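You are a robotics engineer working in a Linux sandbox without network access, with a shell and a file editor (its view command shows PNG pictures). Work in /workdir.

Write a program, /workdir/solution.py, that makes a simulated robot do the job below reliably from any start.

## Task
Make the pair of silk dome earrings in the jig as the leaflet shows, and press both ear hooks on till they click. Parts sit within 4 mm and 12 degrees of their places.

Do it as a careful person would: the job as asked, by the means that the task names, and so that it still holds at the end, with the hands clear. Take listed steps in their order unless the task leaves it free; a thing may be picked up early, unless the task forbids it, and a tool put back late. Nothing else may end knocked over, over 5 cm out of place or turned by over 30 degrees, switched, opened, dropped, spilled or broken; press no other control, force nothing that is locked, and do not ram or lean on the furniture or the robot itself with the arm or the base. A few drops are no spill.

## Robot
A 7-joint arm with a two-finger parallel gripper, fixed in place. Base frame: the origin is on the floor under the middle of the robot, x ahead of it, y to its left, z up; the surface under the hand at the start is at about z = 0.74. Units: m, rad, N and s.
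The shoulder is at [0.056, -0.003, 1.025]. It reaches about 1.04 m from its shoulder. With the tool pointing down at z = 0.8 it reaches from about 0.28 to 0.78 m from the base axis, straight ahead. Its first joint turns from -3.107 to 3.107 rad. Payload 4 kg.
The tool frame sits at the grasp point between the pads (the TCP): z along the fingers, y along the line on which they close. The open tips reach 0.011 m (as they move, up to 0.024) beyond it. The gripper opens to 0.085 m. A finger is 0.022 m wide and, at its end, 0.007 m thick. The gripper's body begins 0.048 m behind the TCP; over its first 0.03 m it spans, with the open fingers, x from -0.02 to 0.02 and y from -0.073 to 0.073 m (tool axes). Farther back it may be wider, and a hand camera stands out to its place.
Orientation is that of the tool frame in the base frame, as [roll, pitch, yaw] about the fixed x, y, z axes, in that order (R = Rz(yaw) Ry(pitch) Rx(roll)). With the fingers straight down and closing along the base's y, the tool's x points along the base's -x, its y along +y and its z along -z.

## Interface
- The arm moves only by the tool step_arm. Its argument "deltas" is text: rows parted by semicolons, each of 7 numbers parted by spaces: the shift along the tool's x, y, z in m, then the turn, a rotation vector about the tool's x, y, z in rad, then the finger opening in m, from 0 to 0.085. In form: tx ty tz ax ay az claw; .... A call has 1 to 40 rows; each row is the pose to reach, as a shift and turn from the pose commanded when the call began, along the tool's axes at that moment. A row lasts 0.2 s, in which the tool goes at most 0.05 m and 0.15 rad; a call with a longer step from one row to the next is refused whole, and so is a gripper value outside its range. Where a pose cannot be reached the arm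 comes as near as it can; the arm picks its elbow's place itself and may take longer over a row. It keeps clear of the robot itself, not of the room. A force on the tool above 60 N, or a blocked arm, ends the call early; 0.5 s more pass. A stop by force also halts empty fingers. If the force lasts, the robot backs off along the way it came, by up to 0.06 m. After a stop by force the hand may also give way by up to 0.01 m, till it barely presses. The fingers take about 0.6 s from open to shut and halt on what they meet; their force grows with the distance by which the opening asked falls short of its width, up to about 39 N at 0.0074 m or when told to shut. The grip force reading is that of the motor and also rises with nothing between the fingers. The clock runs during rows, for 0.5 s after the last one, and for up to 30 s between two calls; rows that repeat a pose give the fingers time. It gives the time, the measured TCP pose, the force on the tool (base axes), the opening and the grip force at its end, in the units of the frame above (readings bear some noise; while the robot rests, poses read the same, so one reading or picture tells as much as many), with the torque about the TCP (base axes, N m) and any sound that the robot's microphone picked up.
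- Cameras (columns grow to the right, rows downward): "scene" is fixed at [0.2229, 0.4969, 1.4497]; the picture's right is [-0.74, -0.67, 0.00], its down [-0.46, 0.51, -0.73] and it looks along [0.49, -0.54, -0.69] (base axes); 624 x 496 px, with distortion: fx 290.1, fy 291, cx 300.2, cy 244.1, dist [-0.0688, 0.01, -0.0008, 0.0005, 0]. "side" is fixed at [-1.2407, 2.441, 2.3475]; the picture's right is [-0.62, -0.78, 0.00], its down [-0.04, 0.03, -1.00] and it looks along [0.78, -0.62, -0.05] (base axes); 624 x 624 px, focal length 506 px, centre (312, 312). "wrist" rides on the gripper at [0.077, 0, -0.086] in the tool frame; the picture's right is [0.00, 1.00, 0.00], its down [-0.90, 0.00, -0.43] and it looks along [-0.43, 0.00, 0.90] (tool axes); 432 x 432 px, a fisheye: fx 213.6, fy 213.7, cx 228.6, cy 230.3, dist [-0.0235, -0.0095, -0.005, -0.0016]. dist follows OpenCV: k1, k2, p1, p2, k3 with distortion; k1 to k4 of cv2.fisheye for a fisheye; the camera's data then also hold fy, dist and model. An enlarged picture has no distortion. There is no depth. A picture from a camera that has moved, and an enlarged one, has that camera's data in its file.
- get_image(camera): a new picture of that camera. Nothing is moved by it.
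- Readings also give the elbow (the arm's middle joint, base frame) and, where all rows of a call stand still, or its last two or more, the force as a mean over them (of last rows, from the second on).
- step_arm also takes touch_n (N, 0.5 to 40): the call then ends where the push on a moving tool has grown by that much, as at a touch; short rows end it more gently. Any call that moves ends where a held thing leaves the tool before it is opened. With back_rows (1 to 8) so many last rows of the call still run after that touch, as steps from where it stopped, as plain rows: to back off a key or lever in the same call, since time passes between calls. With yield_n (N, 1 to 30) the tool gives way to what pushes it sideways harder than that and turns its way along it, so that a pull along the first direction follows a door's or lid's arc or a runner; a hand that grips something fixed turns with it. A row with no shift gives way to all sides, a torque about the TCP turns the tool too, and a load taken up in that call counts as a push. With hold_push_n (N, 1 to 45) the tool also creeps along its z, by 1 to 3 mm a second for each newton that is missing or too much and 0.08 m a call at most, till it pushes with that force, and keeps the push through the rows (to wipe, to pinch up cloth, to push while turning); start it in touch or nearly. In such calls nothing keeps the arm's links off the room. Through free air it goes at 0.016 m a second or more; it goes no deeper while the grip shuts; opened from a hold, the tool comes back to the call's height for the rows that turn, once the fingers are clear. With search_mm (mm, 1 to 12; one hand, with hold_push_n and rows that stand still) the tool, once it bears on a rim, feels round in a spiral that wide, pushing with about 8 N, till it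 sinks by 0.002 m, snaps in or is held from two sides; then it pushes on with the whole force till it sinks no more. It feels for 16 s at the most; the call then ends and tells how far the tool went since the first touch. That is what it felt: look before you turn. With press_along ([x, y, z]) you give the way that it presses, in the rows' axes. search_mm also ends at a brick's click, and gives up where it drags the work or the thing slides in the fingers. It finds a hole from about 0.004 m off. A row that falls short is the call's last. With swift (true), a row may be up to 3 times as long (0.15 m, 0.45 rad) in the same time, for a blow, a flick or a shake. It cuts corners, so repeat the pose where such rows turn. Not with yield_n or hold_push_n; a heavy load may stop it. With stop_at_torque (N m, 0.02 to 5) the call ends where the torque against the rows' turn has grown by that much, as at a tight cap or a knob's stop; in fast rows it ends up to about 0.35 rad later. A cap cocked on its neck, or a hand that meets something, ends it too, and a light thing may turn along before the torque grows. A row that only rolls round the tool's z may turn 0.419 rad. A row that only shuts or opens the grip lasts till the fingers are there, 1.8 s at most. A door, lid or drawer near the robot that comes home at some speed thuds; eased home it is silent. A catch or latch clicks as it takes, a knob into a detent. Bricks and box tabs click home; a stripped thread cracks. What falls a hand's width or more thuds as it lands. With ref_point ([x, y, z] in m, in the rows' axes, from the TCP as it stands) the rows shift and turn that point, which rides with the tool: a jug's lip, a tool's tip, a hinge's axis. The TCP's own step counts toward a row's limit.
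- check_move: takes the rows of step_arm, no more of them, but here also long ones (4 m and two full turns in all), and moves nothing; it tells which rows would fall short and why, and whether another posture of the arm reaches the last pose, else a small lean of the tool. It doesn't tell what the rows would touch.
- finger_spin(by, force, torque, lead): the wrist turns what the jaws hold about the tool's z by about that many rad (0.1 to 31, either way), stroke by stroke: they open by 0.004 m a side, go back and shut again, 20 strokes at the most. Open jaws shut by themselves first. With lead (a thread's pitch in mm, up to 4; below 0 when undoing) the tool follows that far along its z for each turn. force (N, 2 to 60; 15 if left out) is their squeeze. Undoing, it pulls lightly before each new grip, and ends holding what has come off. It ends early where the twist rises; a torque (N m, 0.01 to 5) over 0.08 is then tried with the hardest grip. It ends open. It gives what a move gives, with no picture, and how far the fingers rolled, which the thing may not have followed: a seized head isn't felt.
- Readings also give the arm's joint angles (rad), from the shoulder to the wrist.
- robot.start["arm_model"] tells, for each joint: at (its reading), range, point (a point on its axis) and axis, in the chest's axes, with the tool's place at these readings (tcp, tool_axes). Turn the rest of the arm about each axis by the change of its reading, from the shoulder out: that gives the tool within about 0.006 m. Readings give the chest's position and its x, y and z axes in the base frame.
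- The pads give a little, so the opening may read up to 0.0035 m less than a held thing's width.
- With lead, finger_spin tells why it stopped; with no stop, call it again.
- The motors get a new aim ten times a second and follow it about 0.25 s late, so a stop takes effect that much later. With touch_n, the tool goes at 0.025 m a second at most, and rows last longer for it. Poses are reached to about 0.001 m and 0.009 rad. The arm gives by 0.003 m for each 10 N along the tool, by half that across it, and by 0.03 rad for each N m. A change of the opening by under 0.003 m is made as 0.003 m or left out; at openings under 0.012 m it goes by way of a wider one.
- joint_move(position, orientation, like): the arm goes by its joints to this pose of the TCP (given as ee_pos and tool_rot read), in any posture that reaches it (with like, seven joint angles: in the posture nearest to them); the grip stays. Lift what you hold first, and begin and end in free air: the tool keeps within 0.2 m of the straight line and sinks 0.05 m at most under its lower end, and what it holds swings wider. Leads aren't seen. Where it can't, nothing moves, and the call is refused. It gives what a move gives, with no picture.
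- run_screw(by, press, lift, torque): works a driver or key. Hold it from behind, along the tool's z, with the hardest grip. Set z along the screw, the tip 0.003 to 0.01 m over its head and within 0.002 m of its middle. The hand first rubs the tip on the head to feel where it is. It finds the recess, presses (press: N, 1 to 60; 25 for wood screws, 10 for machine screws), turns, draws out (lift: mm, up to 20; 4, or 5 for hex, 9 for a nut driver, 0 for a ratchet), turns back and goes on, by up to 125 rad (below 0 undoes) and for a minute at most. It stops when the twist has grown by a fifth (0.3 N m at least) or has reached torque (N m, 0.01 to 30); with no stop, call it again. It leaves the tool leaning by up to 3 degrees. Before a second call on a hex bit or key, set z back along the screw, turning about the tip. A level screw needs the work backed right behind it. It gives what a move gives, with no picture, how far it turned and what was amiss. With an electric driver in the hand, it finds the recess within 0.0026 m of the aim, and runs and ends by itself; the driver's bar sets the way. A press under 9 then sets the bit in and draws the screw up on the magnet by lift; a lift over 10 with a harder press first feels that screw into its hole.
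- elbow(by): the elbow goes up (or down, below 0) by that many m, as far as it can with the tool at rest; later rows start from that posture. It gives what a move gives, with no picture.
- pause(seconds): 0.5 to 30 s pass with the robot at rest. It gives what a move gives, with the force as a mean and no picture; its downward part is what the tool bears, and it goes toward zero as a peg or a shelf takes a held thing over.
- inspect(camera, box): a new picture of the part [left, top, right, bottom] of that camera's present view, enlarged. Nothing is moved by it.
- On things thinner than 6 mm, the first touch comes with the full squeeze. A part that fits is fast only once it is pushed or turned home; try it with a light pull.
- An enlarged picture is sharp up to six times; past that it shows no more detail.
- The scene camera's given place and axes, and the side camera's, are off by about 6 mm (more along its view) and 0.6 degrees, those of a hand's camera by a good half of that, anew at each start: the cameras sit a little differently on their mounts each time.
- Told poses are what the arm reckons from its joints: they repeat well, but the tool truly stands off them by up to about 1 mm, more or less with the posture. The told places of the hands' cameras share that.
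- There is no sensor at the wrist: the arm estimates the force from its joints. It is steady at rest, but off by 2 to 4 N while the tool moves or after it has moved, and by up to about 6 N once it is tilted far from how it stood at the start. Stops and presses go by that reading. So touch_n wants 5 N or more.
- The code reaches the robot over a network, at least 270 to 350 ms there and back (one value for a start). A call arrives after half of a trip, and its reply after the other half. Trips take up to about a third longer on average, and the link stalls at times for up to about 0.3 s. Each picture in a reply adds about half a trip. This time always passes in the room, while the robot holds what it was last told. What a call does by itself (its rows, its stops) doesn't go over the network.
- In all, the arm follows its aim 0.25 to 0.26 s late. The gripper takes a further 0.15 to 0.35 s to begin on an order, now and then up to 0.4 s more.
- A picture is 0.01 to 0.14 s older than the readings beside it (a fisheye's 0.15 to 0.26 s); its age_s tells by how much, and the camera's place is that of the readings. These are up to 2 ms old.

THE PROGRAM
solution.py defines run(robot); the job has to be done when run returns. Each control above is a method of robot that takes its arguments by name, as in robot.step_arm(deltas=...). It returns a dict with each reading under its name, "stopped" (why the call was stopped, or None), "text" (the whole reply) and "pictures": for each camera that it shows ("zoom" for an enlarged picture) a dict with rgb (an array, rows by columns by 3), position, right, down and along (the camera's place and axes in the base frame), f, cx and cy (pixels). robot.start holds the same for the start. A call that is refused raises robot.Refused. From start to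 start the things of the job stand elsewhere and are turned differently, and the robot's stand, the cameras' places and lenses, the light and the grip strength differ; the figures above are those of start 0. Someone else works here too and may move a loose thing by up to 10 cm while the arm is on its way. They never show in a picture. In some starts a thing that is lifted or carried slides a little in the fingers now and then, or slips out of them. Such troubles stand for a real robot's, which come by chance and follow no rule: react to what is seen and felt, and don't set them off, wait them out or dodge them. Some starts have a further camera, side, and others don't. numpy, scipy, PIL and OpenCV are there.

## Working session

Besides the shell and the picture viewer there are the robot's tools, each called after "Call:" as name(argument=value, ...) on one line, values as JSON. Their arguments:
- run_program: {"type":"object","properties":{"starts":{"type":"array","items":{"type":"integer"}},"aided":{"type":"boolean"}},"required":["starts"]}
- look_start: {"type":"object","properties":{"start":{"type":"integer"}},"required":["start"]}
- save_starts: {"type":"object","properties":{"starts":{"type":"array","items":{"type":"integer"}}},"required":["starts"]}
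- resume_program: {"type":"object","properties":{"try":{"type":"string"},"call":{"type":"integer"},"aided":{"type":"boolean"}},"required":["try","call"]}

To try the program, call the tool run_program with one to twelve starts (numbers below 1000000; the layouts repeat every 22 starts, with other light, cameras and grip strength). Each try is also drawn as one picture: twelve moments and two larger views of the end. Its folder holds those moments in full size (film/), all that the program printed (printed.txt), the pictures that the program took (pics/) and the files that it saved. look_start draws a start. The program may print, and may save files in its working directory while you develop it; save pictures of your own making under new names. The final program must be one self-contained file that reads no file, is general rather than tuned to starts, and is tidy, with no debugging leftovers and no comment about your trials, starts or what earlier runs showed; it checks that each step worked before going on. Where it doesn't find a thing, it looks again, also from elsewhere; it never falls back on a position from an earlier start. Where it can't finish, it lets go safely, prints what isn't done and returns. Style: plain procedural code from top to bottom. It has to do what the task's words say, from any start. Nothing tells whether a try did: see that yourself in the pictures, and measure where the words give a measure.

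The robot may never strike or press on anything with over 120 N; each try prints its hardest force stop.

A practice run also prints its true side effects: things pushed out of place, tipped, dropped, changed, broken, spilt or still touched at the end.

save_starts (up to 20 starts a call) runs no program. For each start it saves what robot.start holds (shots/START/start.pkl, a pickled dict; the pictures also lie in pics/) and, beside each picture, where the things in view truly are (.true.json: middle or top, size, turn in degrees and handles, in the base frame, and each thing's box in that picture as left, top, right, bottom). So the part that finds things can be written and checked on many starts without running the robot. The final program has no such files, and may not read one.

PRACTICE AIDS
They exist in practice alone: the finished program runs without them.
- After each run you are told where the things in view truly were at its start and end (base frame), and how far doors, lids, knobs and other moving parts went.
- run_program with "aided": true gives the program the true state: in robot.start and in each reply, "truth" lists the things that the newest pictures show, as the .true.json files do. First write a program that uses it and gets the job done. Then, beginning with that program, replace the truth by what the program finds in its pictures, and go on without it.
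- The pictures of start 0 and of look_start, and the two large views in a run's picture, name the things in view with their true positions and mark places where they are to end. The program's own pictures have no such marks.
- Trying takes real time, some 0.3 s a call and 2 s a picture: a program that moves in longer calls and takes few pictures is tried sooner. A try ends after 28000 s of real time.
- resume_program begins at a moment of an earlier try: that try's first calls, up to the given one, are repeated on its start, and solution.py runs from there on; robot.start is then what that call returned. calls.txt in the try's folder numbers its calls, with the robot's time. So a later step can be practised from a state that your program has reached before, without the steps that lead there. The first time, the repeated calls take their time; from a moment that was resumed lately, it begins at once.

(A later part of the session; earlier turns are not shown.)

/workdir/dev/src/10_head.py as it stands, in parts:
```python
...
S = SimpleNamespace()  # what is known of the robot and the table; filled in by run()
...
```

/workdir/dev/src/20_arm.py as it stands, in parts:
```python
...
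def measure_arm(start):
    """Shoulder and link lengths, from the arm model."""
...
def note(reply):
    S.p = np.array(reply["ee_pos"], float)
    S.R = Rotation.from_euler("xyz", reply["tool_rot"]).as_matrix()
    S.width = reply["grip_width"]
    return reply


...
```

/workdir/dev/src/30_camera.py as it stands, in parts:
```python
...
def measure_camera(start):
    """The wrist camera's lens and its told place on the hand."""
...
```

```bash
cd /workdir && cat dev/src/30_camera.py dev/collect.py dev/mont.py
```

```text
# ---------------------------------------------------------------- taking pictures

def camera_axes(picture):
    axes = np.column_stack([picture["right"], picture["down"], picture["along"]])
    return Rotation.from_matrix(axes).as_matrix()


def measure_camera(start):
    """The wrist camera's lens and its told place on the hand."""
    picture = start["pictures"]["wrist"]
    S.lens = picture
    S.mount_p = S.R.T @ (np.array(picture["position"]) - S.p)
    S.mount_R = S.R.T @ camera_axes(picture)
    S.mount_error = np.zeros(6)


def camera_pose(view, error=None):
    """Place and axes of the camera for a view, corrected for the error of its mount."""
    error = S.mount_error if error is None else error
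    axes = view.R @ S.mount_R
    return view.p + view.R @ S.mount_p + axes @ error[:3], axes @ turn(error[3:])


def project(view, points, error=None):
    position, axes = camera_pose(view, error)
    q = (np.atleast_2d(points) - position) @ axes
    lens = view.lens
    if lens.get("model") != "fisheye":
        return q[:, :2] / q[:, 2:] * lens["f"] + [lens["cx"], lens["cy"]]
    radius = np.maximum(np.hypot(q[:, 0], q[:, 1]), 1e-9)
    angle = np.arctan2(radius, q[:, 2])
    bent = angle * np.polyval(list(lens["dist"])[::-1] + [1], angle ** 2)
    return q[:, :2] * (bent / radius)[:, None] * [lens["f"], lens["fy"]] + [lens["cx"], lens["cy"]]


def ray(view, pixel):
    """Origin and direction of the line of sight through a pixel of an enlarged view."""
    position, axes = camera_pose(view)
    lens = view.lens
    return position, unit(axes @ [pixel[0] - lens["cx"], pixel[1] - lens["cy"], lens["f"]])


def pixels_per_metre(view, point):
    position, axes = camera_pose(view)
    return view.lens["f"] / ((point - position) @ axes[:, 2])


def as_view(picture):
    """A picture with the tool pose it was taken from, which is also the newest known pose."""
    S.R = camera_axes(picture) @ S.mount_R.T
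    S.p = np.array(picture["position"]) - S.R @ S.mount_p
    return SimpleNamespace(lens=picture, rgb=picture["rgb"].astype(np.float32), p=S.p, R=S.R,
                           width=S.width, maps={})


def wide_view():
    return as_view(S.robot.get_image(camera="wrist")["pictures"]["wrist"])


def close_view(target, radius):
    """An enlarged picture of what lies within `radius` of a point."""
    here = SimpleNamespace(lens=S.lens, p=S.p, R=S.R)
    half = np.clip(1.05 * S.lens["f"] * radius / np.linalg.norm(target - camera_pose(here)[0]), 36, 130)
    size = np.array(S.lens["rgb"].shape[1::-1])
    centre = np.clip(project(here, target)[0], half, size - half)
    box = [int(v) for v in np.r_[centre - half, centre + half]]
    return as_view(S.robot.inspect(camera="wrist", box=box)["pictures"]["zoom"])


def viewpoints(target, R, distance):
    """Two free tool positions from which the target is seen past the fingers, or None."""
    spheres, solids, found = moving_spheres(), obstacles(), []
    for side in (0.4, -0.4):
        sight = R @ unit([-0.36, side, 1])
        for d in np.arange(distance, distance + 0.11, 0.015):
            p = target - d * sight - R @ S.mount_p
            if reachable(p, R) and clearance(p, R, spheres, solids) > 0.02:
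                found.append(p)
                break
        else:
            return None
    return sorted(found, key=lambda p: np.linalg.norm(p - S.p))


def effort(p, R):
    """How much the hand has to turn to get to a pose."""
    return abs(wrist_swing(S.p, S.R, p, R)) + angle_between(S.R[:, 2], R[:, 2])


def stereo_views(target, radius, distance=0.17, orientations=None):
    """Two enlarged pictures of a point from different sides."""
    if orientations is None:
        sides = np.r_[lean_and_side(S.R)[1], np.radians(np.arange(-180, 180, 30))]
        orientations = sorted((hand(side, tilt) for side in sides for tilt in (0, 0.3, 0.55)),
                              key=lambda R: effort(target, R) + 5 * angle_between(R[:, 2], -UP))
    for R in orientations:
        places = viewpoints(target, R, distance)
        if places:
            views = []
            for p in places:
                travel(p, R, rest=3)
                views.append(close_view(target, radius))
            return views
    raise Setback("there is no place to look from")

import pickle, time
KINDS={}
def check_hold(): pass
def obstacles(): return S.solids
def run(robot):
    S.robot=robot; note(robot.start); S.opening=0.085; S.held=None; S.table_z=0.74
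    measure_arm(robot.start); measure_camera(robot.start)
    truth={}
    class Tap:
        def __getattr__(self,n):
            f=getattr(robot,n)
            def g(**k):
                r=f(**k)
                for t in r.get('truth',[]): truth[(t['name'],round(t['centre'][0],2),round(t['centre'][1],2))]=t
                return r
            return g
    S.robot=Tap()
    out=dict(start={k:v for k,v in robot.start.items() if k!='pictures'},lens={k:v for k,v in S.lens.items()},looks=[])
    def keep(v): return dict(lens=v.lens,p=v.p,R=v.R,width=v.width)
    try:
        S.solids=[solid([0.7,0,0.64],[1,1,0.1])]
        swing_to(np.array([0.47,0,1.03]),hand(0,0.25))
        glide(rest=1)
        out['high']=keep(wide_view())
        S.robot.get_image(camera='scene')
        pins=[t for t in truth.values() if 'pin' in t['name']]
        bd=[t for t in truth.values() if 'earring board' in t['name']]
        b=np.array(bd[0]['centre']) if bd else np.mean([t['centre'] for t in pins],0)+[0.085,0,0]
        S.solids.append(solid([b[0],b[1],0.74],[0.13,0.27,0.011]))
        lean=about_y(0.467)
        S.solids.append(solid(np.array([b[0]+0.16,b[1],0.74])+lean@[0.05,0,0.15],[0.05,0.28,0.15],lean))
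        for t in pins: S.solids.append(solid(t['centre'],[0,0,0.03],radius=0.006))
        out['survey']=[]
        for i,x in enumerate((-0.24,-0.07,0.1)):
            for y in (-0.22,0,0.22)[::(-1)**i]:
                R=hand(0,0.15 if i==2 else 0)
                p=within_reach(np.array([b[0]+x,b[1]+y,0.97])-R@S.mount_p,R)
                travel(p,R,rest=2); out['survey'].append(keep(wide_view()))
        things=[t for t in truth.values() if 'board' not in t['name'] and 'leaflet' not in t['name'] and t['centre'][2]>0.7]
        seen=[]
        for t in sorted(things,key=lambda t:t['centre'][1]):
            if any(np.linalg.norm(np.array(t['centre'])-c)<0.005 for c in seen): continue
            c=np.array(t['centre']); seen.append(c)
            try:
                vs=stereo_views(c,0.1,0.22) if 'jig' in t['name'] else stereo_views(c,0.042)
                out['looks'].append((t,[keep(v) for v in vs]))
            except Setback as e: print(t,e)
        c=np.array([t for t in truth.values() if 'pin' in t['name']][0]['centre']); out['cal']=[]; out['calpin']=c
        for side,tilt in ((-2.1,0),(-0.9,0.45),(0.3,-0.3),(1.5,0.45),(2.1,0)):
            try: out['cal']+=[keep(v) for v in stereo_views(c,0.035,0.16,[hand(heading(c)+side,tilt)])]
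            except Setback as e: print('cal',side,e)
    finally:
        out['truth']=list(truth.values())
        pickle.dump(out,open('data.pkl','wb'))
        print(len(out['looks']),len(out.get('cal',[])))
import sys
from PIL import Image, ImageDraw
# usage: mont.py out cols size files...
out,cols,size=sys.argv[1],int(sys.argv[2]),int(sys.argv[3]); fs=sys.argv[4:]
rows=(len(fs)+cols-1)//cols
W=Image.new('RGB',(cols*size,rows*size))
for i,f in enumerate(fs):
    im=Image.open(f).convert('RGB'); s=size/max(im.size); im=im.resize((int(im.size[0]*s),int(im.size[1]*s)),Image.LANCZOS)
    ImageDraw.Draw(im).text((3,3),f.split('/')[-1][:-4],fill=(255,0,255))
    W.paste(im,(i%cols*size,i//cols*size))
W.save(out)
```

Call:
run_program(starts=[1,2,4,5,6,7,9,10,11], aided=true)

```text
start 1: the program ran to its end; ended at 133 s after 89 calls; force stops 0; side effects: none; picture: runs/011_start1/film.png
truly, at the start (base frame, m): earring jig middle [0.523, -0.005, 0.762], turned -179.0 degrees; pearl drop pin middle [0.55, 0.16, 0.783], turned -90.0 degrees; silk dome middle [0.725, -0.076, 0.761], turned 9.0 degrees; stone spacer middle [0.625, -0.042, 0.755], turned -169.0 degrees; silk bead middle [0.615, 0.186, 0.758], turned 8.0 degrees; pearl drop pin middle [0.55, -0.11, 0.783], turned -90.0 degrees; silk dome middle [0.644, 0.104, 0.761], turned -129.0 degrees; stone spacer middle [0.621, -0.155, 0.755], turned -7.0 degrees; silk bead middle [0.709, -0.134, 0.758], turned -42.0 degrees; ear hook middle [0.676, 0.01, 0.757], turned 163.0 degrees; ear hook middle [0.755, 0.019, 0.75], turned -90.0 degrees; earring board middle [0.635, 0.025, 0.749], turned -90.0 degrees
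truly, at the end (base frame, m): earring jig middle [0.523, -0.005, 0.762], turned -179.0 degrees; pearl drop pin middle [0.55, 0.16, 0.783], turned -90.0 degrees; silk dome middle [0.725, -0.076, 0.761], turned 9.0 degrees; stone spacer middle [0.625, -0.042, 0.755], turned -169.0 degrees; silk bead middle [0.615, 0.186, 0.758], turned 8.0 degrees; pearl drop pin middle [0.55, -0.11, 0.783], turned -90.0 degrees; silk dome middle [0.675, 0.19, 0.761], turned -130.0 degrees; stone spacer middle [0.621, -0.155, 0.755], turned -7.0 degrees; silk bead middle [0.709, -0.134, 0.758], turned -42.0 degrees; ear hook middle [0.676, 0.01, 0.757], turned 163.0 degrees; ear hook middle [0.755, 0.019, 0.75], turned -90.0 degrees; earring board middle [0.635, 0.025, 0.749], turned -90.0 degrees; earring leaflet middle [0.907, 0.037, 0.873], turned -86.0 degrees; peacock lamp board middle [0.69, 0.025, 0.461], turned -90.0 degrees
11 10

start 2: the program ran to its end; ended at 132 s after 86 calls; force stops 0; side effects: none; picture: runs/011_start2/film.png
truly, at the start (base frame, m): earring jig middle [0.515, 0.113, 0.762], turned 145.0 degrees; pearl drop pin middle [0.55, 0.21, 0.783], turned -90.0 degrees; silk dome middle [0.671, 0.258, 0.761], turned -96.0 degrees; stone spacer middle [0.723, -0.048, 0.755], turned 155.0 degrees; silk bead middle [0.748, 0.159, 0.758], turned 95.0 degrees; pearl drop pin middle [0.55, -0.06, 0.783], turned -90.0 degrees; silk dome middle [0.671, 0.036, 0.761], turned 32.0 degrees; stone spacer middle [0.733, 0.067, 0.755], turned -44.0 degrees; silk bead middle [0.608, -0.002, 0.758], turned -134.0 degrees; ear hook middle [0.697, 0.213, 0.757], turned 60.0 degrees; ear hook middle [0.754, -0.131, 0.757], turned 115.0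 degrees; earring board middle [0.635, 0.075, 0.749], turned -90.0 degrees
truly, at the end (base frame, m): earring jig middle [0.515, 0.113, 0.762], turned 145.0 degrees; pearl drop pin middle [0.55, 0.21, 0.783], turned -90.0 degrees; silk dome middle [0.671, 0.258, 0.761], turned -96.0 degrees; stone spacer middle [0.723, -0.048, 0.755], turned 155.0 degrees; silk bead middle [0.748, 0.159, 0.758], turned 95.0 degrees; pearl drop pin middle [0.55, -0.06, 0.783], turned -90.0 degrees; silk dome middle [0.671, 0.036, 0.761], turned 32.0 degrees; stone spacer middle [0.733, 0.067, 0.755], turned -44.0 degrees; silk bead middle [0.608, -0.002, 0.758], turned -134.0 degrees; ear hook middle [0.697, 0.213, 0.757], turned 60.0 degrees; ear hook middle [0.754, -0.131, 0.757], turned 115.0 degrees; earring board middle [0.635, 0.075, 0.749], turned -90.0 degrees; earring leaflet middle [0.888, 0.07, 0.873], turned -91.0 degrees
11 10

start 4: the program ran to its end; ended at 131 s after 88 calls; force stops 0; side effects: none; picture: runs/011_start4/film.png
truly, at the start (base frame, m): earring jig middle [0.49, 0.043, 0.762], turned -121.0 degrees; pearl drop pin middle [0.5, 0.21, 0.783], turned -90.0 degrees; silk dome middle [0.664, 0.147, 0.761], turned -26.0 degrees; silk bead middle [0.66, -0.047, 0.758], turned 103.0 degrees; pearl drop pin middle [0.5, -0.06, 0.783], turned -90.0 degrees; silk dome middle [0.687, -0.126, 0.761], turned -43.0 degrees; silk bead middle [0.614, -0.125, 0.758], turned 114.0 degrees; ear hook middle [0.564, -0.067, 0.757], turned -140.0 degrees; earring board middle [0.585, 0.075, 0.749], turned -90.0 degrees; earring leaflet middle [0.87, 0.039, 0.873], turned -91.0 degrees
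truly, at the end (base frame, m): earring jig middle [0.49, 0.043, 0.762], turned -121.0 degrees; pearl drop pin middle [0.5, 0.21, 0.783], turned -90.0 degrees; silk dome middle [0.664, 0.147, 0.761], turned -26.0 degrees; stone spacer middle [0.659, 0.247, 0.755], turned 177.0 degrees; pearl drop pin middle [0.5, -0.06, 0.783], turned -90.0 degrees; silk dome middle [0.687, -0.126, 0.761], turned -43.0 degrees; stone spacer middle [0.657, 0.014, 0.755], turned -150.0 degrees; ear hook middle [0.612, 0.152, 0.757], turned -125.0 degrees; earring board middle [0.585, 0.075, 0.749], turned -90.0 degrees; earring leaflet middle [0.87, 0.039, 0.873], turned -91.0 degrees
11 10

start 5: the program ran to its end; ended at 131 s after 86 calls; force stops 0; side effects: none; picture: runs/011_start5/film.png
truly, at the start (base frame, m): earring jig middle [0.537, -0.103, 0.762], turned 50.0 degrees; pearl drop pin middle [0.55, 0.06, 0.783], turned -90.0 degrees; silk dome middle [0.732, 0.001, 0.761], turned -119.0 degrees; silk bead middle [0.729, -0.079, 0.758], turned -103.0 degrees; pearl drop pin middle [0.55, -0.21, 0.783], turned -90.0 degrees; silk dome middle [0.674, -0.292, 0.761], turned -55.0 degrees; stone spacer middle [0.636, -0.11, 0.755], turned -44.0 degrees; silk bead middle [0.743, -0.201, 0.758], turned 129.0 degrees; ear hook middle [0.68, -0.096, 0.757], turned -29.0 degrees
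truly, at the end (base frame, m): earring jig middle [0.537, -0.103, 0.762], turned 50.0 degrees; pearl drop pin middle [0.55, 0.06, 0.783], turned -90.0 degrees; silk dome middle [0.732, 0.001, 0.761], turned -119.0 degrees; stone spacer middle [0.612, 0.045, 0.755], turned -3.0 degrees; silk bead middle [0.729, -0.079, 0.758], turned -103.0 degrees; silk dome middle [0.674, -0.292, 0.761], turned -55.0 degrees; stone spacer middle [0.636, -0.11, 0.755], turned -44.0 degrees; ear hook middle [0.736, 0.101, 0.757], turned 74.0 degrees; ear hook middle [0.68, -0.096, 0.757], turned -29.0 degrees; earring board middle [0.635, -0.075, 0.749], turned -90.0 degrees; earring leaflet middle [0.919, -0.162, 0.873], turned -87.0 degrees
11 10

start 6: the program ran to its end; ended at 141 s after 91 calls; force stops 0; side effects: none; picture: runs/011_start6/film.png
truly, at the start (base frame, m): earring jig middle [0.59, 0.022, 0.762], turned 17.0 degrees; pearl drop pin middle [0.6, 0.16, 0.783], turned -90.0 degrees; silk dome middle [0.66, 0.162, 0.761], turned 130.0 degrees; silk bead middle [0.723, 0.231, 0.758], turned 3.0 degrees; pearl drop pin middle [0.6, -0.11, 0.783], turned -90.0 degrees; silk dome middle [0.713, -0.017, 0.761], turned -111.0 degrees; stone spacer middle [0.688, -0.134, 0.755], turned -169.0 degrees; silk bead middle [0.737, -0.172, 0.758], turned -159.0 degrees; ear hook middle [0.797, 0.045, 0.757], turned 87.0 degrees; ear hook middle [0.775, 0.091, 0.757], turned 44.0 degrees
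truly, at the end (base frame, m): earring jig middle [0.59, 0.022, 0.762], turned 17.0 degrees; pearl drop pin middle [0.6, 0.16, 0.783], turned -90.0 degrees; silk dome middle [0.66, 0.162, 0.761], turned 130.0 degrees; stone spacer middle [0.763, 0.158, 0.755], turned -178.0 degrees; silk bead middle [0.723, 0.231, 0.758], turned 3.0 degrees; pearl drop pin middle [0.6, -0.11, 0.783], turned -90.0 degrees; silk dome middle [0.713, -0.017, 0.761], turned -111.0 degrees; stone spacer middle [0.688, -0.134, 0.755], turned -169.0 degrees; silk bead middle [0.737, -0.172, 0.758], turned -159.0 degrees; ear hook middle [0.797, 0.045, 0.757], turned 87.0 degrees; ear hook middle [0.775, 0.091, 0.757], turned 44.0 degrees; earring board middle [0.685, 0.025, 0.749], turned -90.0 degrees; earring leaflet middle [0.951, 0.039, 0.873], turned -89.0 degrees
11 10

start 7: the program ran to its end; ended at 127 s after 86 calls; force stops 0; side effects: none; picture: runs/011_start7/film.png
truly, at the start (base frame, m): earring jig middle [0.633, -0.091, 0.762], turned 87.0 degrees; pearl drop pin middle [0.6, 0.06, 0.783], turned -90.0 degrees; silk dome middle [0.759, 0.123, 0.761], turned 91.0 degrees; stone spacer middle [0.667, 0.076, 0.755], turned -126.0 degrees; silk bead middle [0.745, -0.065, 0.758], turned 174.0 degrees; pearl drop pin middle [0.6, -0.21, 0.783], turned -90.0 degrees; silk dome middle [0.703, -0.172, 0.761], turned 83.0 degrees; silk bead middle [0.778, -0.087, 0.758], turned 96.0 degrees; ear hook middle [0.817, -0.142, 0.754], turned -135.0 degrees; earring board middle [0.685, -0.075, 0.749], turned -90.0 degrees
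truly, at the end (base frame, m): earring jig middle [0.633, -0.091, 0.762], turned 87.0 degrees; pearl drop pin middle [0.6, 0.06, 0.783], turned -90.0 degrees; silk dome middle [0.759, 0.123, 0.761], turned 91.0 degrees; stone spacer middle [0.667, 0.076, 0.755], turned -126.0 degrees; silk bead middle [0.745, -0.065, 0.758], turned 174.0 degrees; pearl drop pin middle [0.6, -0.21, 0.783], turned -90.0 degrees; silk dome middle [0.703, -0.172, 0.761], turned 83.0 degrees; silk bead middle [0.778, -0.087, 0.758], turned 96.0 degrees; ear hook middle [0.752, -0.134, 0.757], turned -19.0 degrees; ear hook middle [0.817, -0.142, 0.754], turned -135.0 degrees; earring board middle [0.685, -0.075, 0.749], turned -90.0 degrees; earring leaflet middle [0.948, -0.079, 0.873], turned -87.0 degrees
11 10

start 9: the program ran to its end; ended at 129 s after 87 calls; force stops 0; side effects: none; picture: runs/011_start9/film.png
truly, at the start (base frame, m): earring jig middle [0.569, -0.195, 0.762], turned -180.0 degrees; pearl drop pin middle [0.6, 0.01, 0.783], turned -90.0 degrees; silk dome middle [0.8, -0.217, 0.761], turned -81.0 degrees; stone spacer middle [0.761, 0.012, 0.755], turned 155.0 degrees; silk bead middle [0.74, -0.031, 0.758], turned 57.0 degrees; pearl drop pin middle [0.6, -0.26, 0.783], turned -90.0 degrees; silk dome middle [0.786, -0.067, 0.761], turned 90.0 degrees; stone spacer middle [0.692, -0.025, 0.755], turned 0.0 degrees; silk bead middle [0.701, -0.181, 0.758], turned -29.0 degrees; ear hook middle [0.771, 0.05, 0.757], turned -77.0 degrees; ear hook middle [0.666, -0.111, 0.757], turned -14.0 degrees; earring board middle [0.685, -0.125, 0.749], turned -90.0 degrees
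truly, at the end (base frame, m): earring jig middle [0.569, -0.195, 0.762], turned -180.0 degrees; pearl drop pin middle [0.6, 0.01, 0.783], turned -90.0 degrees; silk dome middle [0.8, -0.217, 0.761], turned -81.0 degrees; stone spacer middle [0.761, 0.012, 0.755], turned 155.0 degrees; silk bead middle [0.74, -0.031, 0.758], turned 57.0 degrees; pearl drop pin middle [0.6, -0.26, 0.783], turned -90.0 degrees; silk dome middle [0.786, -0.067, 0.761], turned 90.0 degrees; stone spacer middle [0.692, -0.025, 0.755], turned 0.0 degrees; silk bead middle [0.701, -0.181, 0.758], turned -29.0 degrees; ear hook middle [0.771, 0.05, 0.757], turned -77.0 degrees; ear hook middle [0.666, -0.111, 0.757], turned -14.0 degrees; earring board middle [0.685, -0.125, 0.749], turned -90.0 degrees; earring leaflet middle [0.963, -0.097, 0.873], turned -93.0 degrees; peacock lamp board middle [0.74, -0.125, 0.461], turned -90.0 degrees
11 10

start 10: the program ran to its end; ended at 134 s after 87 calls; force stops 0; side effects: none; picture: runs/011_start10/film.png
truly, at the start (base frame, m): earring jig middle [0.719, -0.293, 0.76], turned -2.0 degrees; pearl drop pin middle [0.55, 0.11, 0.783], turned -90.0 degrees; silk dome middle [0.7, -0.181, 0.761], turned 167.0 degrees; stone spacer middle [0.618, 0.01, 0.755], turned 58.0 degrees; silk bead middle [0.685, 0.029, 0.758], turned 32.0 degrees; pearl drop pin middle [0.55, -0.16, 0.783], turned -90.0 degrees; silk dome middle [0.665, -0.096, 0.761], turned -76.0 degrees; silk bead middle [0.739, -0.035, 0.758], turned 103.0 degrees; ear hook middle [0.672, -0.049, 0.757], turned -111.0 degrees; ear hook middle [0.733, -0.099, 0.757], turned -78.0 degrees; earring board middle [0.635, -0.025, 0.749], turned -90.0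 degrees
truly, at the end (base frame, m): earring jig middle [0.719, -0.293, 0.76], turned -2.0 degrees; pearl drop pin middle [0.55, 0.11, 0.783], turned -90.0 degrees; silk dome middle [0.7, -0.181, 0.761], turned 167.0 degrees; stone spacer middle [0.618, 0.01, 0.755], turned 58.0 degrees; silk bead middle [0.685, 0.029, 0.758], turned 32.0 degrees; pearl drop pin middle [0.55, -0.16, 0.783], turned -90.0 degrees; silk dome middle [0.665, -0.096, 0.761], turned -76.0 degrees; stone spacer middle [0.722, -0.232, 0.755], turned 169.0 degrees; silk bead middle [0.739, -0.035, 0.758], turned 103.0 degrees; ear hook middle [0.672, -0.049, 0.757], turned -111.0 degrees; ear hook middle [0.733, -0.099, 0.757], turned -78.0 degrees; earring board middle [0.635, -0.025, 0.749], turned -90.0 degrees; earring leaflet middle [0.914, -0.016, 0.873], turned -86.0 degrees; peacock lamp board middle [0.69, -0.025, 0.461], turned -90.0 degrees
11 10

start 11: the program ran to its end; ended at 129 s after 87 calls; force stops 0; side effects: none; picture: runs/011_start11/film.png
truly, at the start (base frame, m): earring jig middle [0.533, 0.077, 0.762], turned -176.0 degrees; pearl drop pin middle [0.55, 0.16, 0.783], turned -90.0 degrees; silk dome middle [0.674, 0.127, 0.761], turned -109.0 degrees; silk bead middle [0.713, 0.048, 0.758], turned 174.0 degrees; pearl drop pin middle [0.55, -0.11, 0.783], turned -90.0 degrees; silk dome middle [0.748, -0.047, 0.761], turned -28.0 degrees; silk bead middle [0.774, 0.058, 0.748], turned 95.0 degrees; ear hook middle [0.667, -0.095, 0.757], turned -140.0 degrees; ear hook middle [0.718, -0.118, 0.757], turned 141.0 degrees
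truly, at the end (base frame, m): earring jig middle [0.533, 0.077, 0.762], turned -176.0 degrees; pearl drop pin middle [0.55, 0.16, 0.783], turned -90.0 degrees; silk dome middle [0.674, 0.127, 0.761], turned -109.0 degrees; stone spacer middle [0.647, 0.065, 0.755], turned 136.0 degrees; silk bead middle [0.713, 0.048, 0.758], turned 174.0 degrees; pearl drop pin middle [0.55, -0.11, 0.783], turned -90.0 degrees; silk dome middle [0.748, -0.047, 0.761], turned -28.0 degrees; stone spacer middle [0.606, 0.156, 0.756], turned 107.0 degrees; silk bead middle [0.774, 0.058, 0.748], turned 95.0 degrees; ear hook middle [0.667, -0.095, 0.757], turned -140.0 degrees; ear hook middle [0.718, -0.118, 0.757], turned 141.0 degrees; earring board middle [0.635, 0.025, 0.749], turned -90.0 degrees; earring leaflet middle [0.918, 0.1, 0.873], turned -92.0 degrees
11 10
```

```bash
cd /workdir && cat > dev/load.py <<'EOF'
import pickle, glob, sys, os
_src=''.join(open(f).read() for f in sorted(glob.glob('/workdir/dev/src/*.py')))
exec(compile(_src,'/workdir/dev/_built.py','exec'),globals())
open('/workdir/dev/_built.py','w').write(_src)
from PIL import Image
def path(n): return glob.glob(f'/workdir/runs/01[01]_start{n}/data.pkl')[0]
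def mkview(d): return SimpleNamespace(lens=d['lens'],rgb=d['lens']['rgb'].astype(np.float32),p=d['p'],R=d['R'],width=d['width'],maps={})
def load(n):
    D=pickle.load(open(path(n),'rb'))
    note(D['start']); measure_arm(D['start'])
    st=dict(D['start']); st['pictures']={'wrist':D['lens']}
    measure_camera(st); S.table_z=0.74; S.held=None; S.opening=0.085
    D['high']=mkview(D['high']); D['survey']=[mkview(v) for v in D['survey']]
    D['looks']=[(t,[mkview(v) for v in vs]) for t,vs in D['looks']]; D['cal']=[mkview(v) for v in D['cal']]
    return D
def sheet(ims,cols,size,out):
    rows=(len(ims)+cols-1)//cols
    W=np.zeros((rows*size,cols*size,3),np.uint8)
    for i,im in enumerate(ims):
        im=np.clip(im,0,255).astype(np.uint8)
        if im.ndim==2: im=np.dstack([im]*3)
        s=size/max(im.shape[:2]); im=cv2.resize(im,None,fx=s,fy=s,interpolation=cv2.INTER_AREA if s<1 else cv2.INTER_CUBIC)[:size,:size]
        W[i//cols*size:i//cols*size+im.shape[0],i%cols*size:i%cols*size+im.shape[1]]=im
    Image.fromarray(W).save(out)
EOF
cat > /tmp/a.py <<'EOF'
import sys; sys.path.insert(0,'/workdir/dev')
from load import *
ims=[]
for n in range(12):
    D=load(n); ims.append(D['high'].rgb)
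sheet(ims,4,432,'/workdir/pics/high.png')
D=load(8)
sheet([v.rgb for v in D['survey']],3,432,'/workdir/pics/survey.png')
sheet([v.rgb for t,vs in D['looks'] for v in vs],6,280,'/workdir/pics/looks.png')
EOF
python /tmp/a.py
```

```text
(no output)
```

View /workdir/pics/high.png

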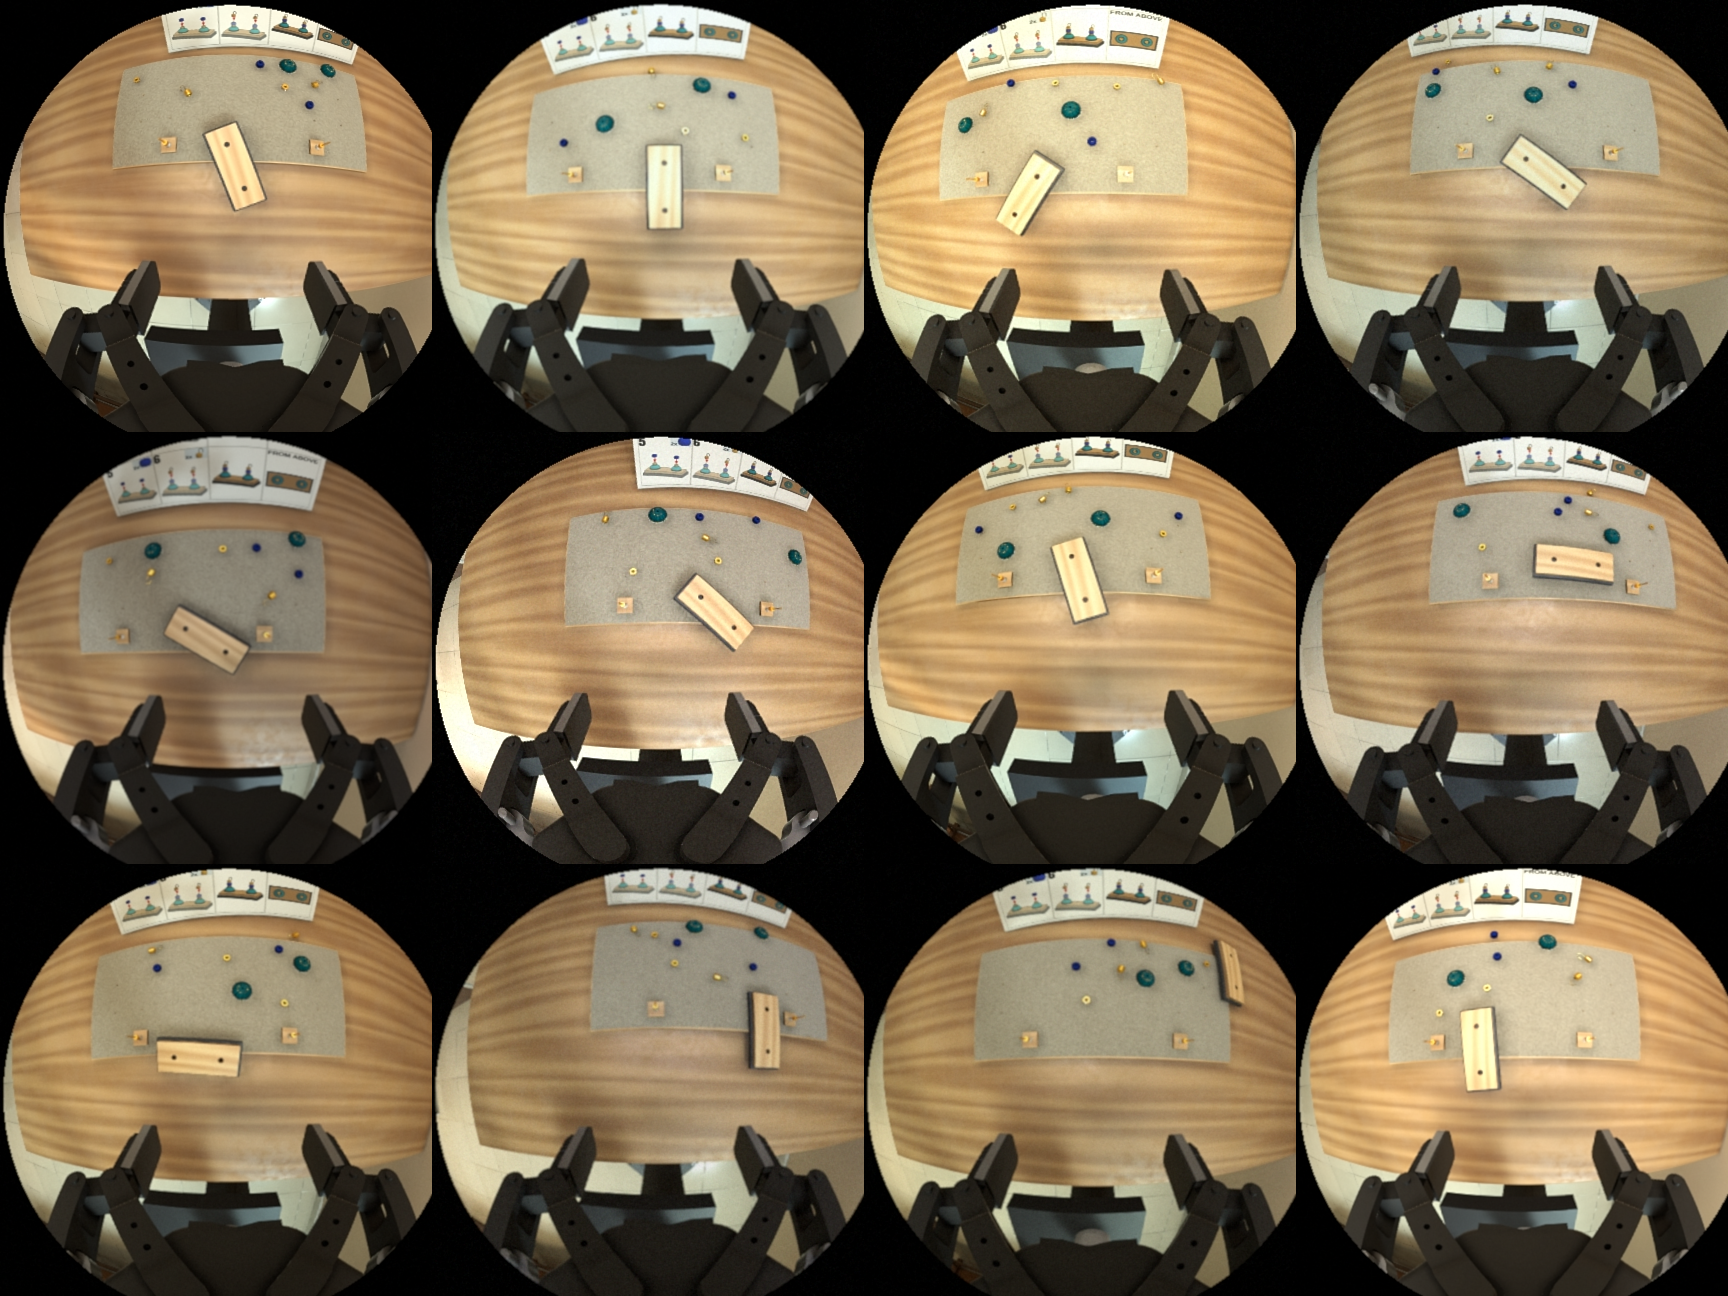

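View /workdir/pics/survey.png

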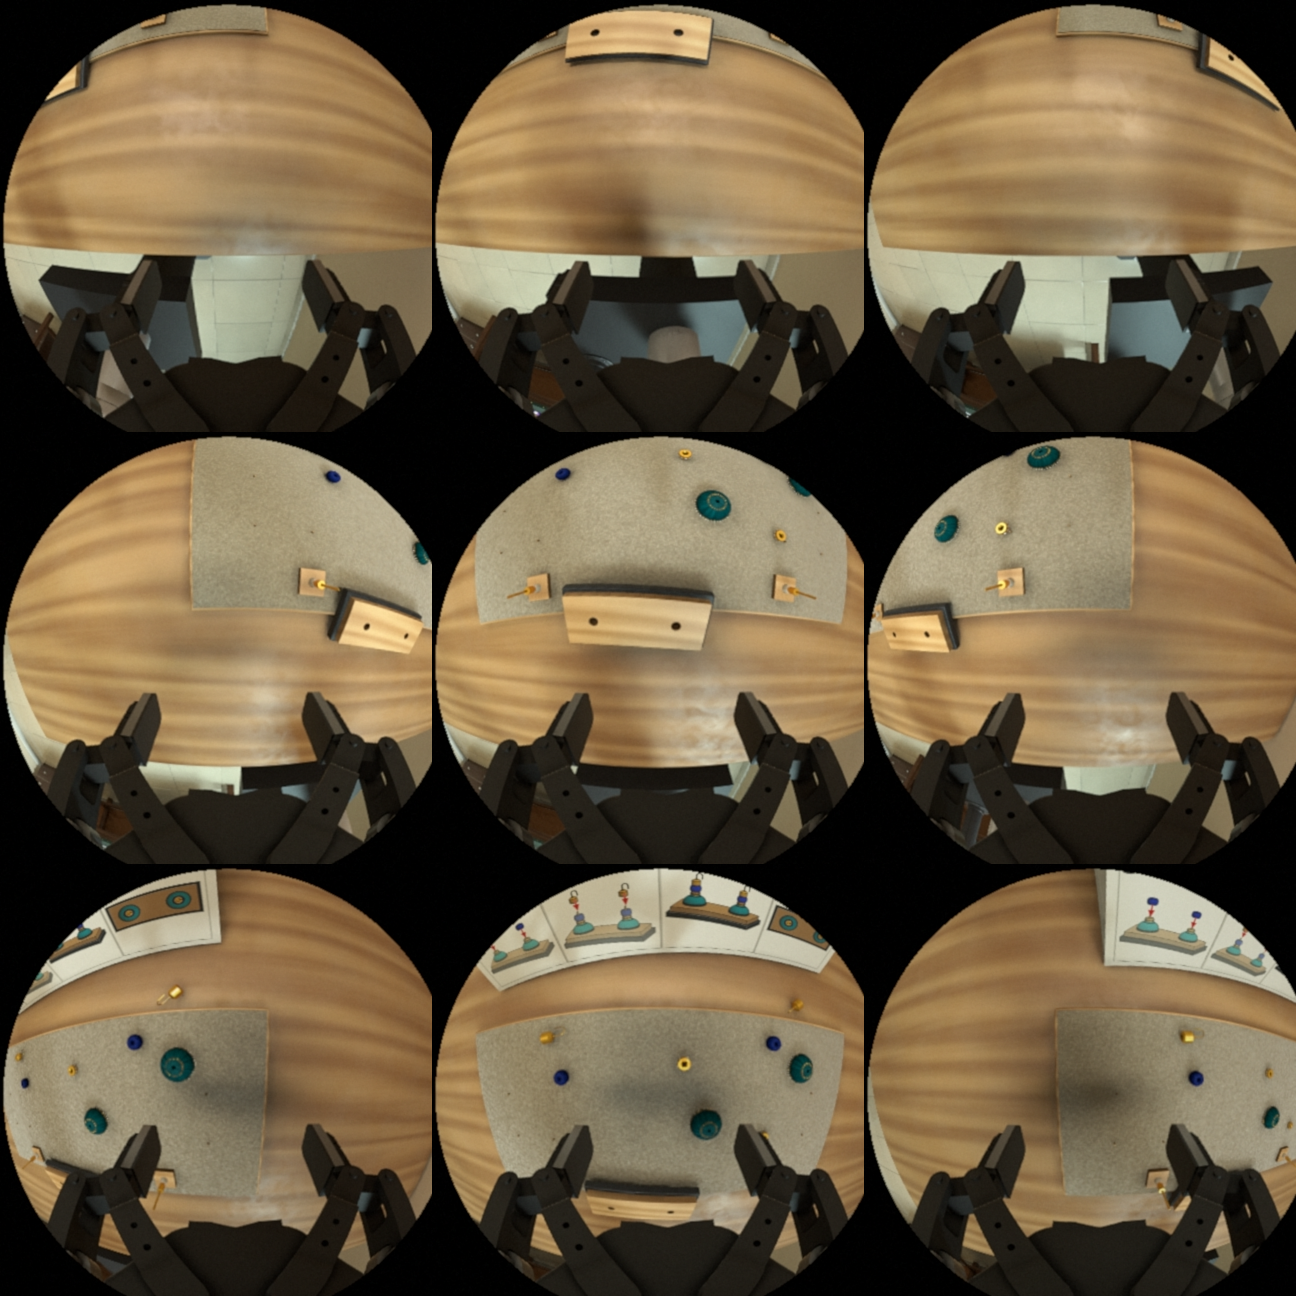

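View /workdir/pics/looks.png

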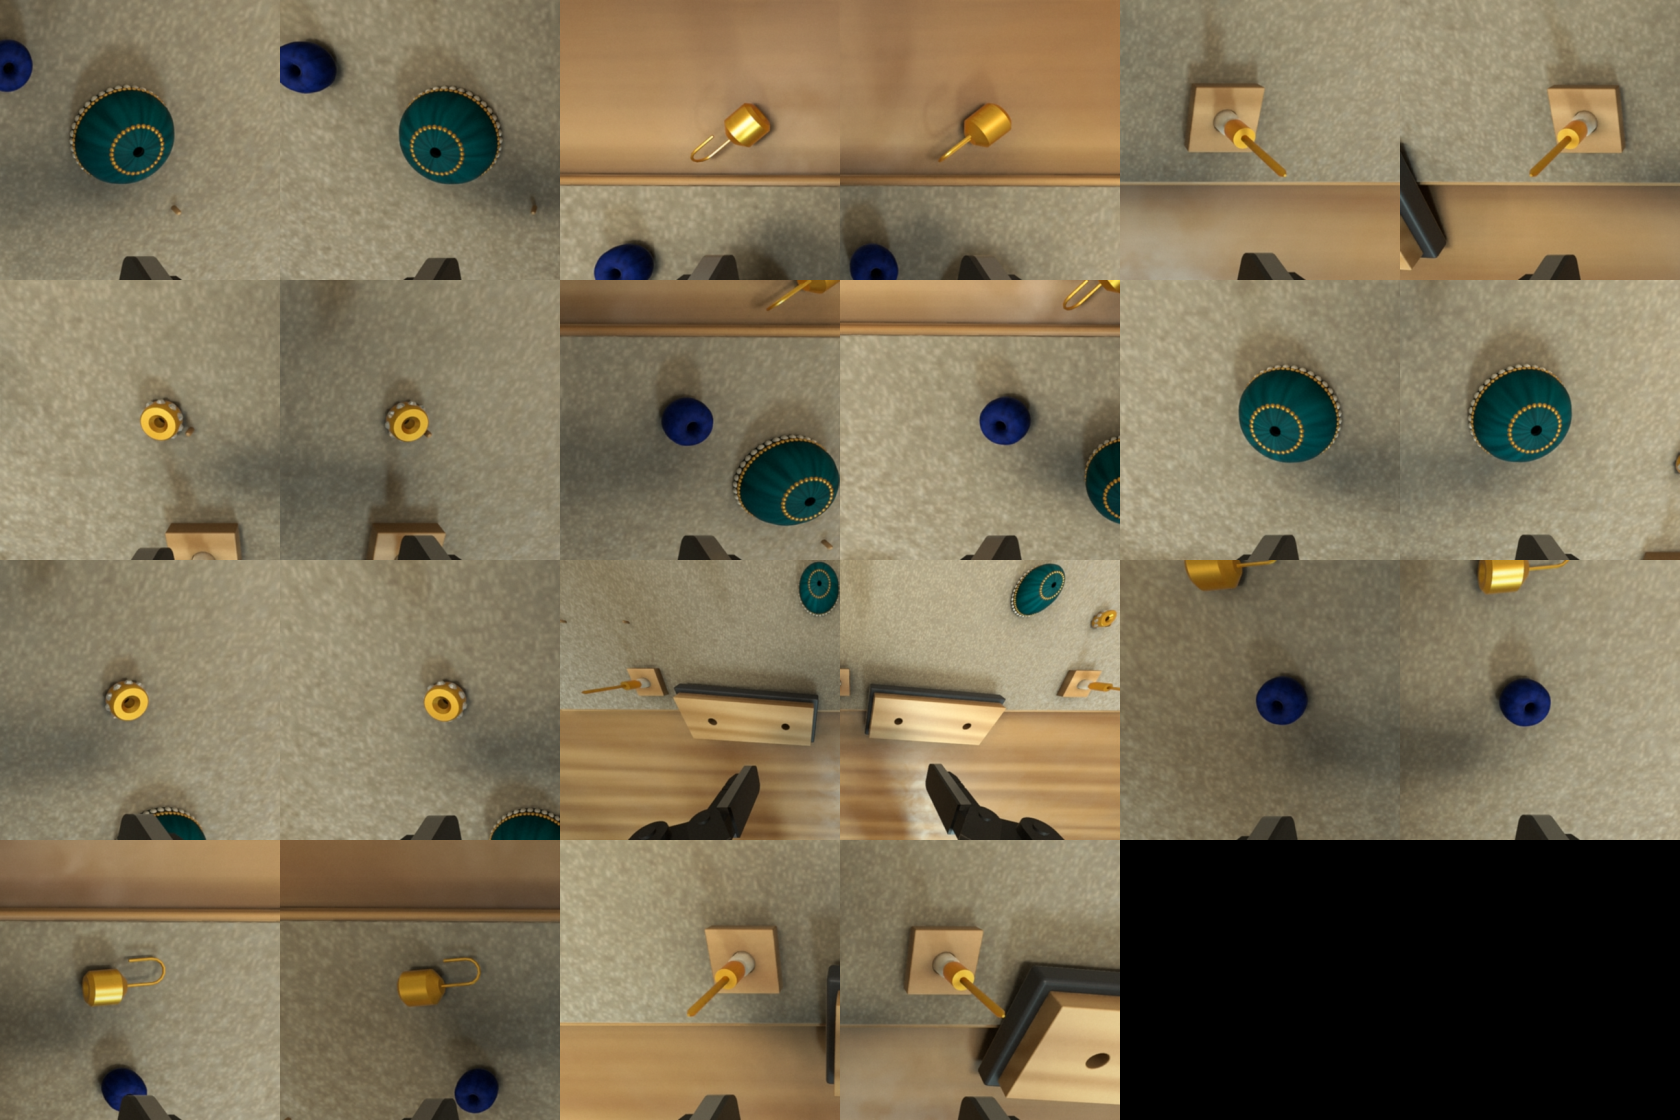

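```bash
cd /workdir && cat > /tmp/a.py <<'EOF'
import sys; sys.path.insert(0,'/workdir/dev')
from load import *
import matplotlib; matplotlib.use('Agg'); import matplotlib.pyplot as plt
ims=[]
for n in (1,3,7,8,4,2):
    D=load(n)
    for t,vs in D['looks']:
        if ('hook' in t['name'] or 'spacer' in t['name']) and t['centre'][2]<0.7545 or (n in (4,2) and 'hook' in t['name'] and len(ims)<30 and t['centre'][1]<0):
            v=vs[0]; L=np.log(cv2.GaussianBlur(v.rgb,(0,0),1.0)+8)
            gb=L[...,1]-L[...,2]; rg=L[...,0]-L[...,1]
            ims+=[v.rgb,gb*170,rg*400,(gb-0.8*rg)*200+40, np.dstack([rg*400,gb*170,gb*0])]
sheet(ims,5,280,'/workdir/pics/a.png')
EOF
python /tmp/a.py
```

```text
Traceback (most recent call last):
  File "/tmp/a.py", line 3, in <module>
    import matplotlib; matplotlib.use('Agg'); import matplotlib.pyplot as plt
    ^^^^^^^^^^^^^^^^^
ModuleNotFoundError: No module named 'matplotlib'
```

View /workdir/pics/a.png

```text
The path /workdir/pics/a.png does not exist. Please provide a valid path.
```

```bash
cd /workdir && sed -i '/matplotlib/d' /tmp/a.py && python /tmp/a.py
```

```text
(no output)
```

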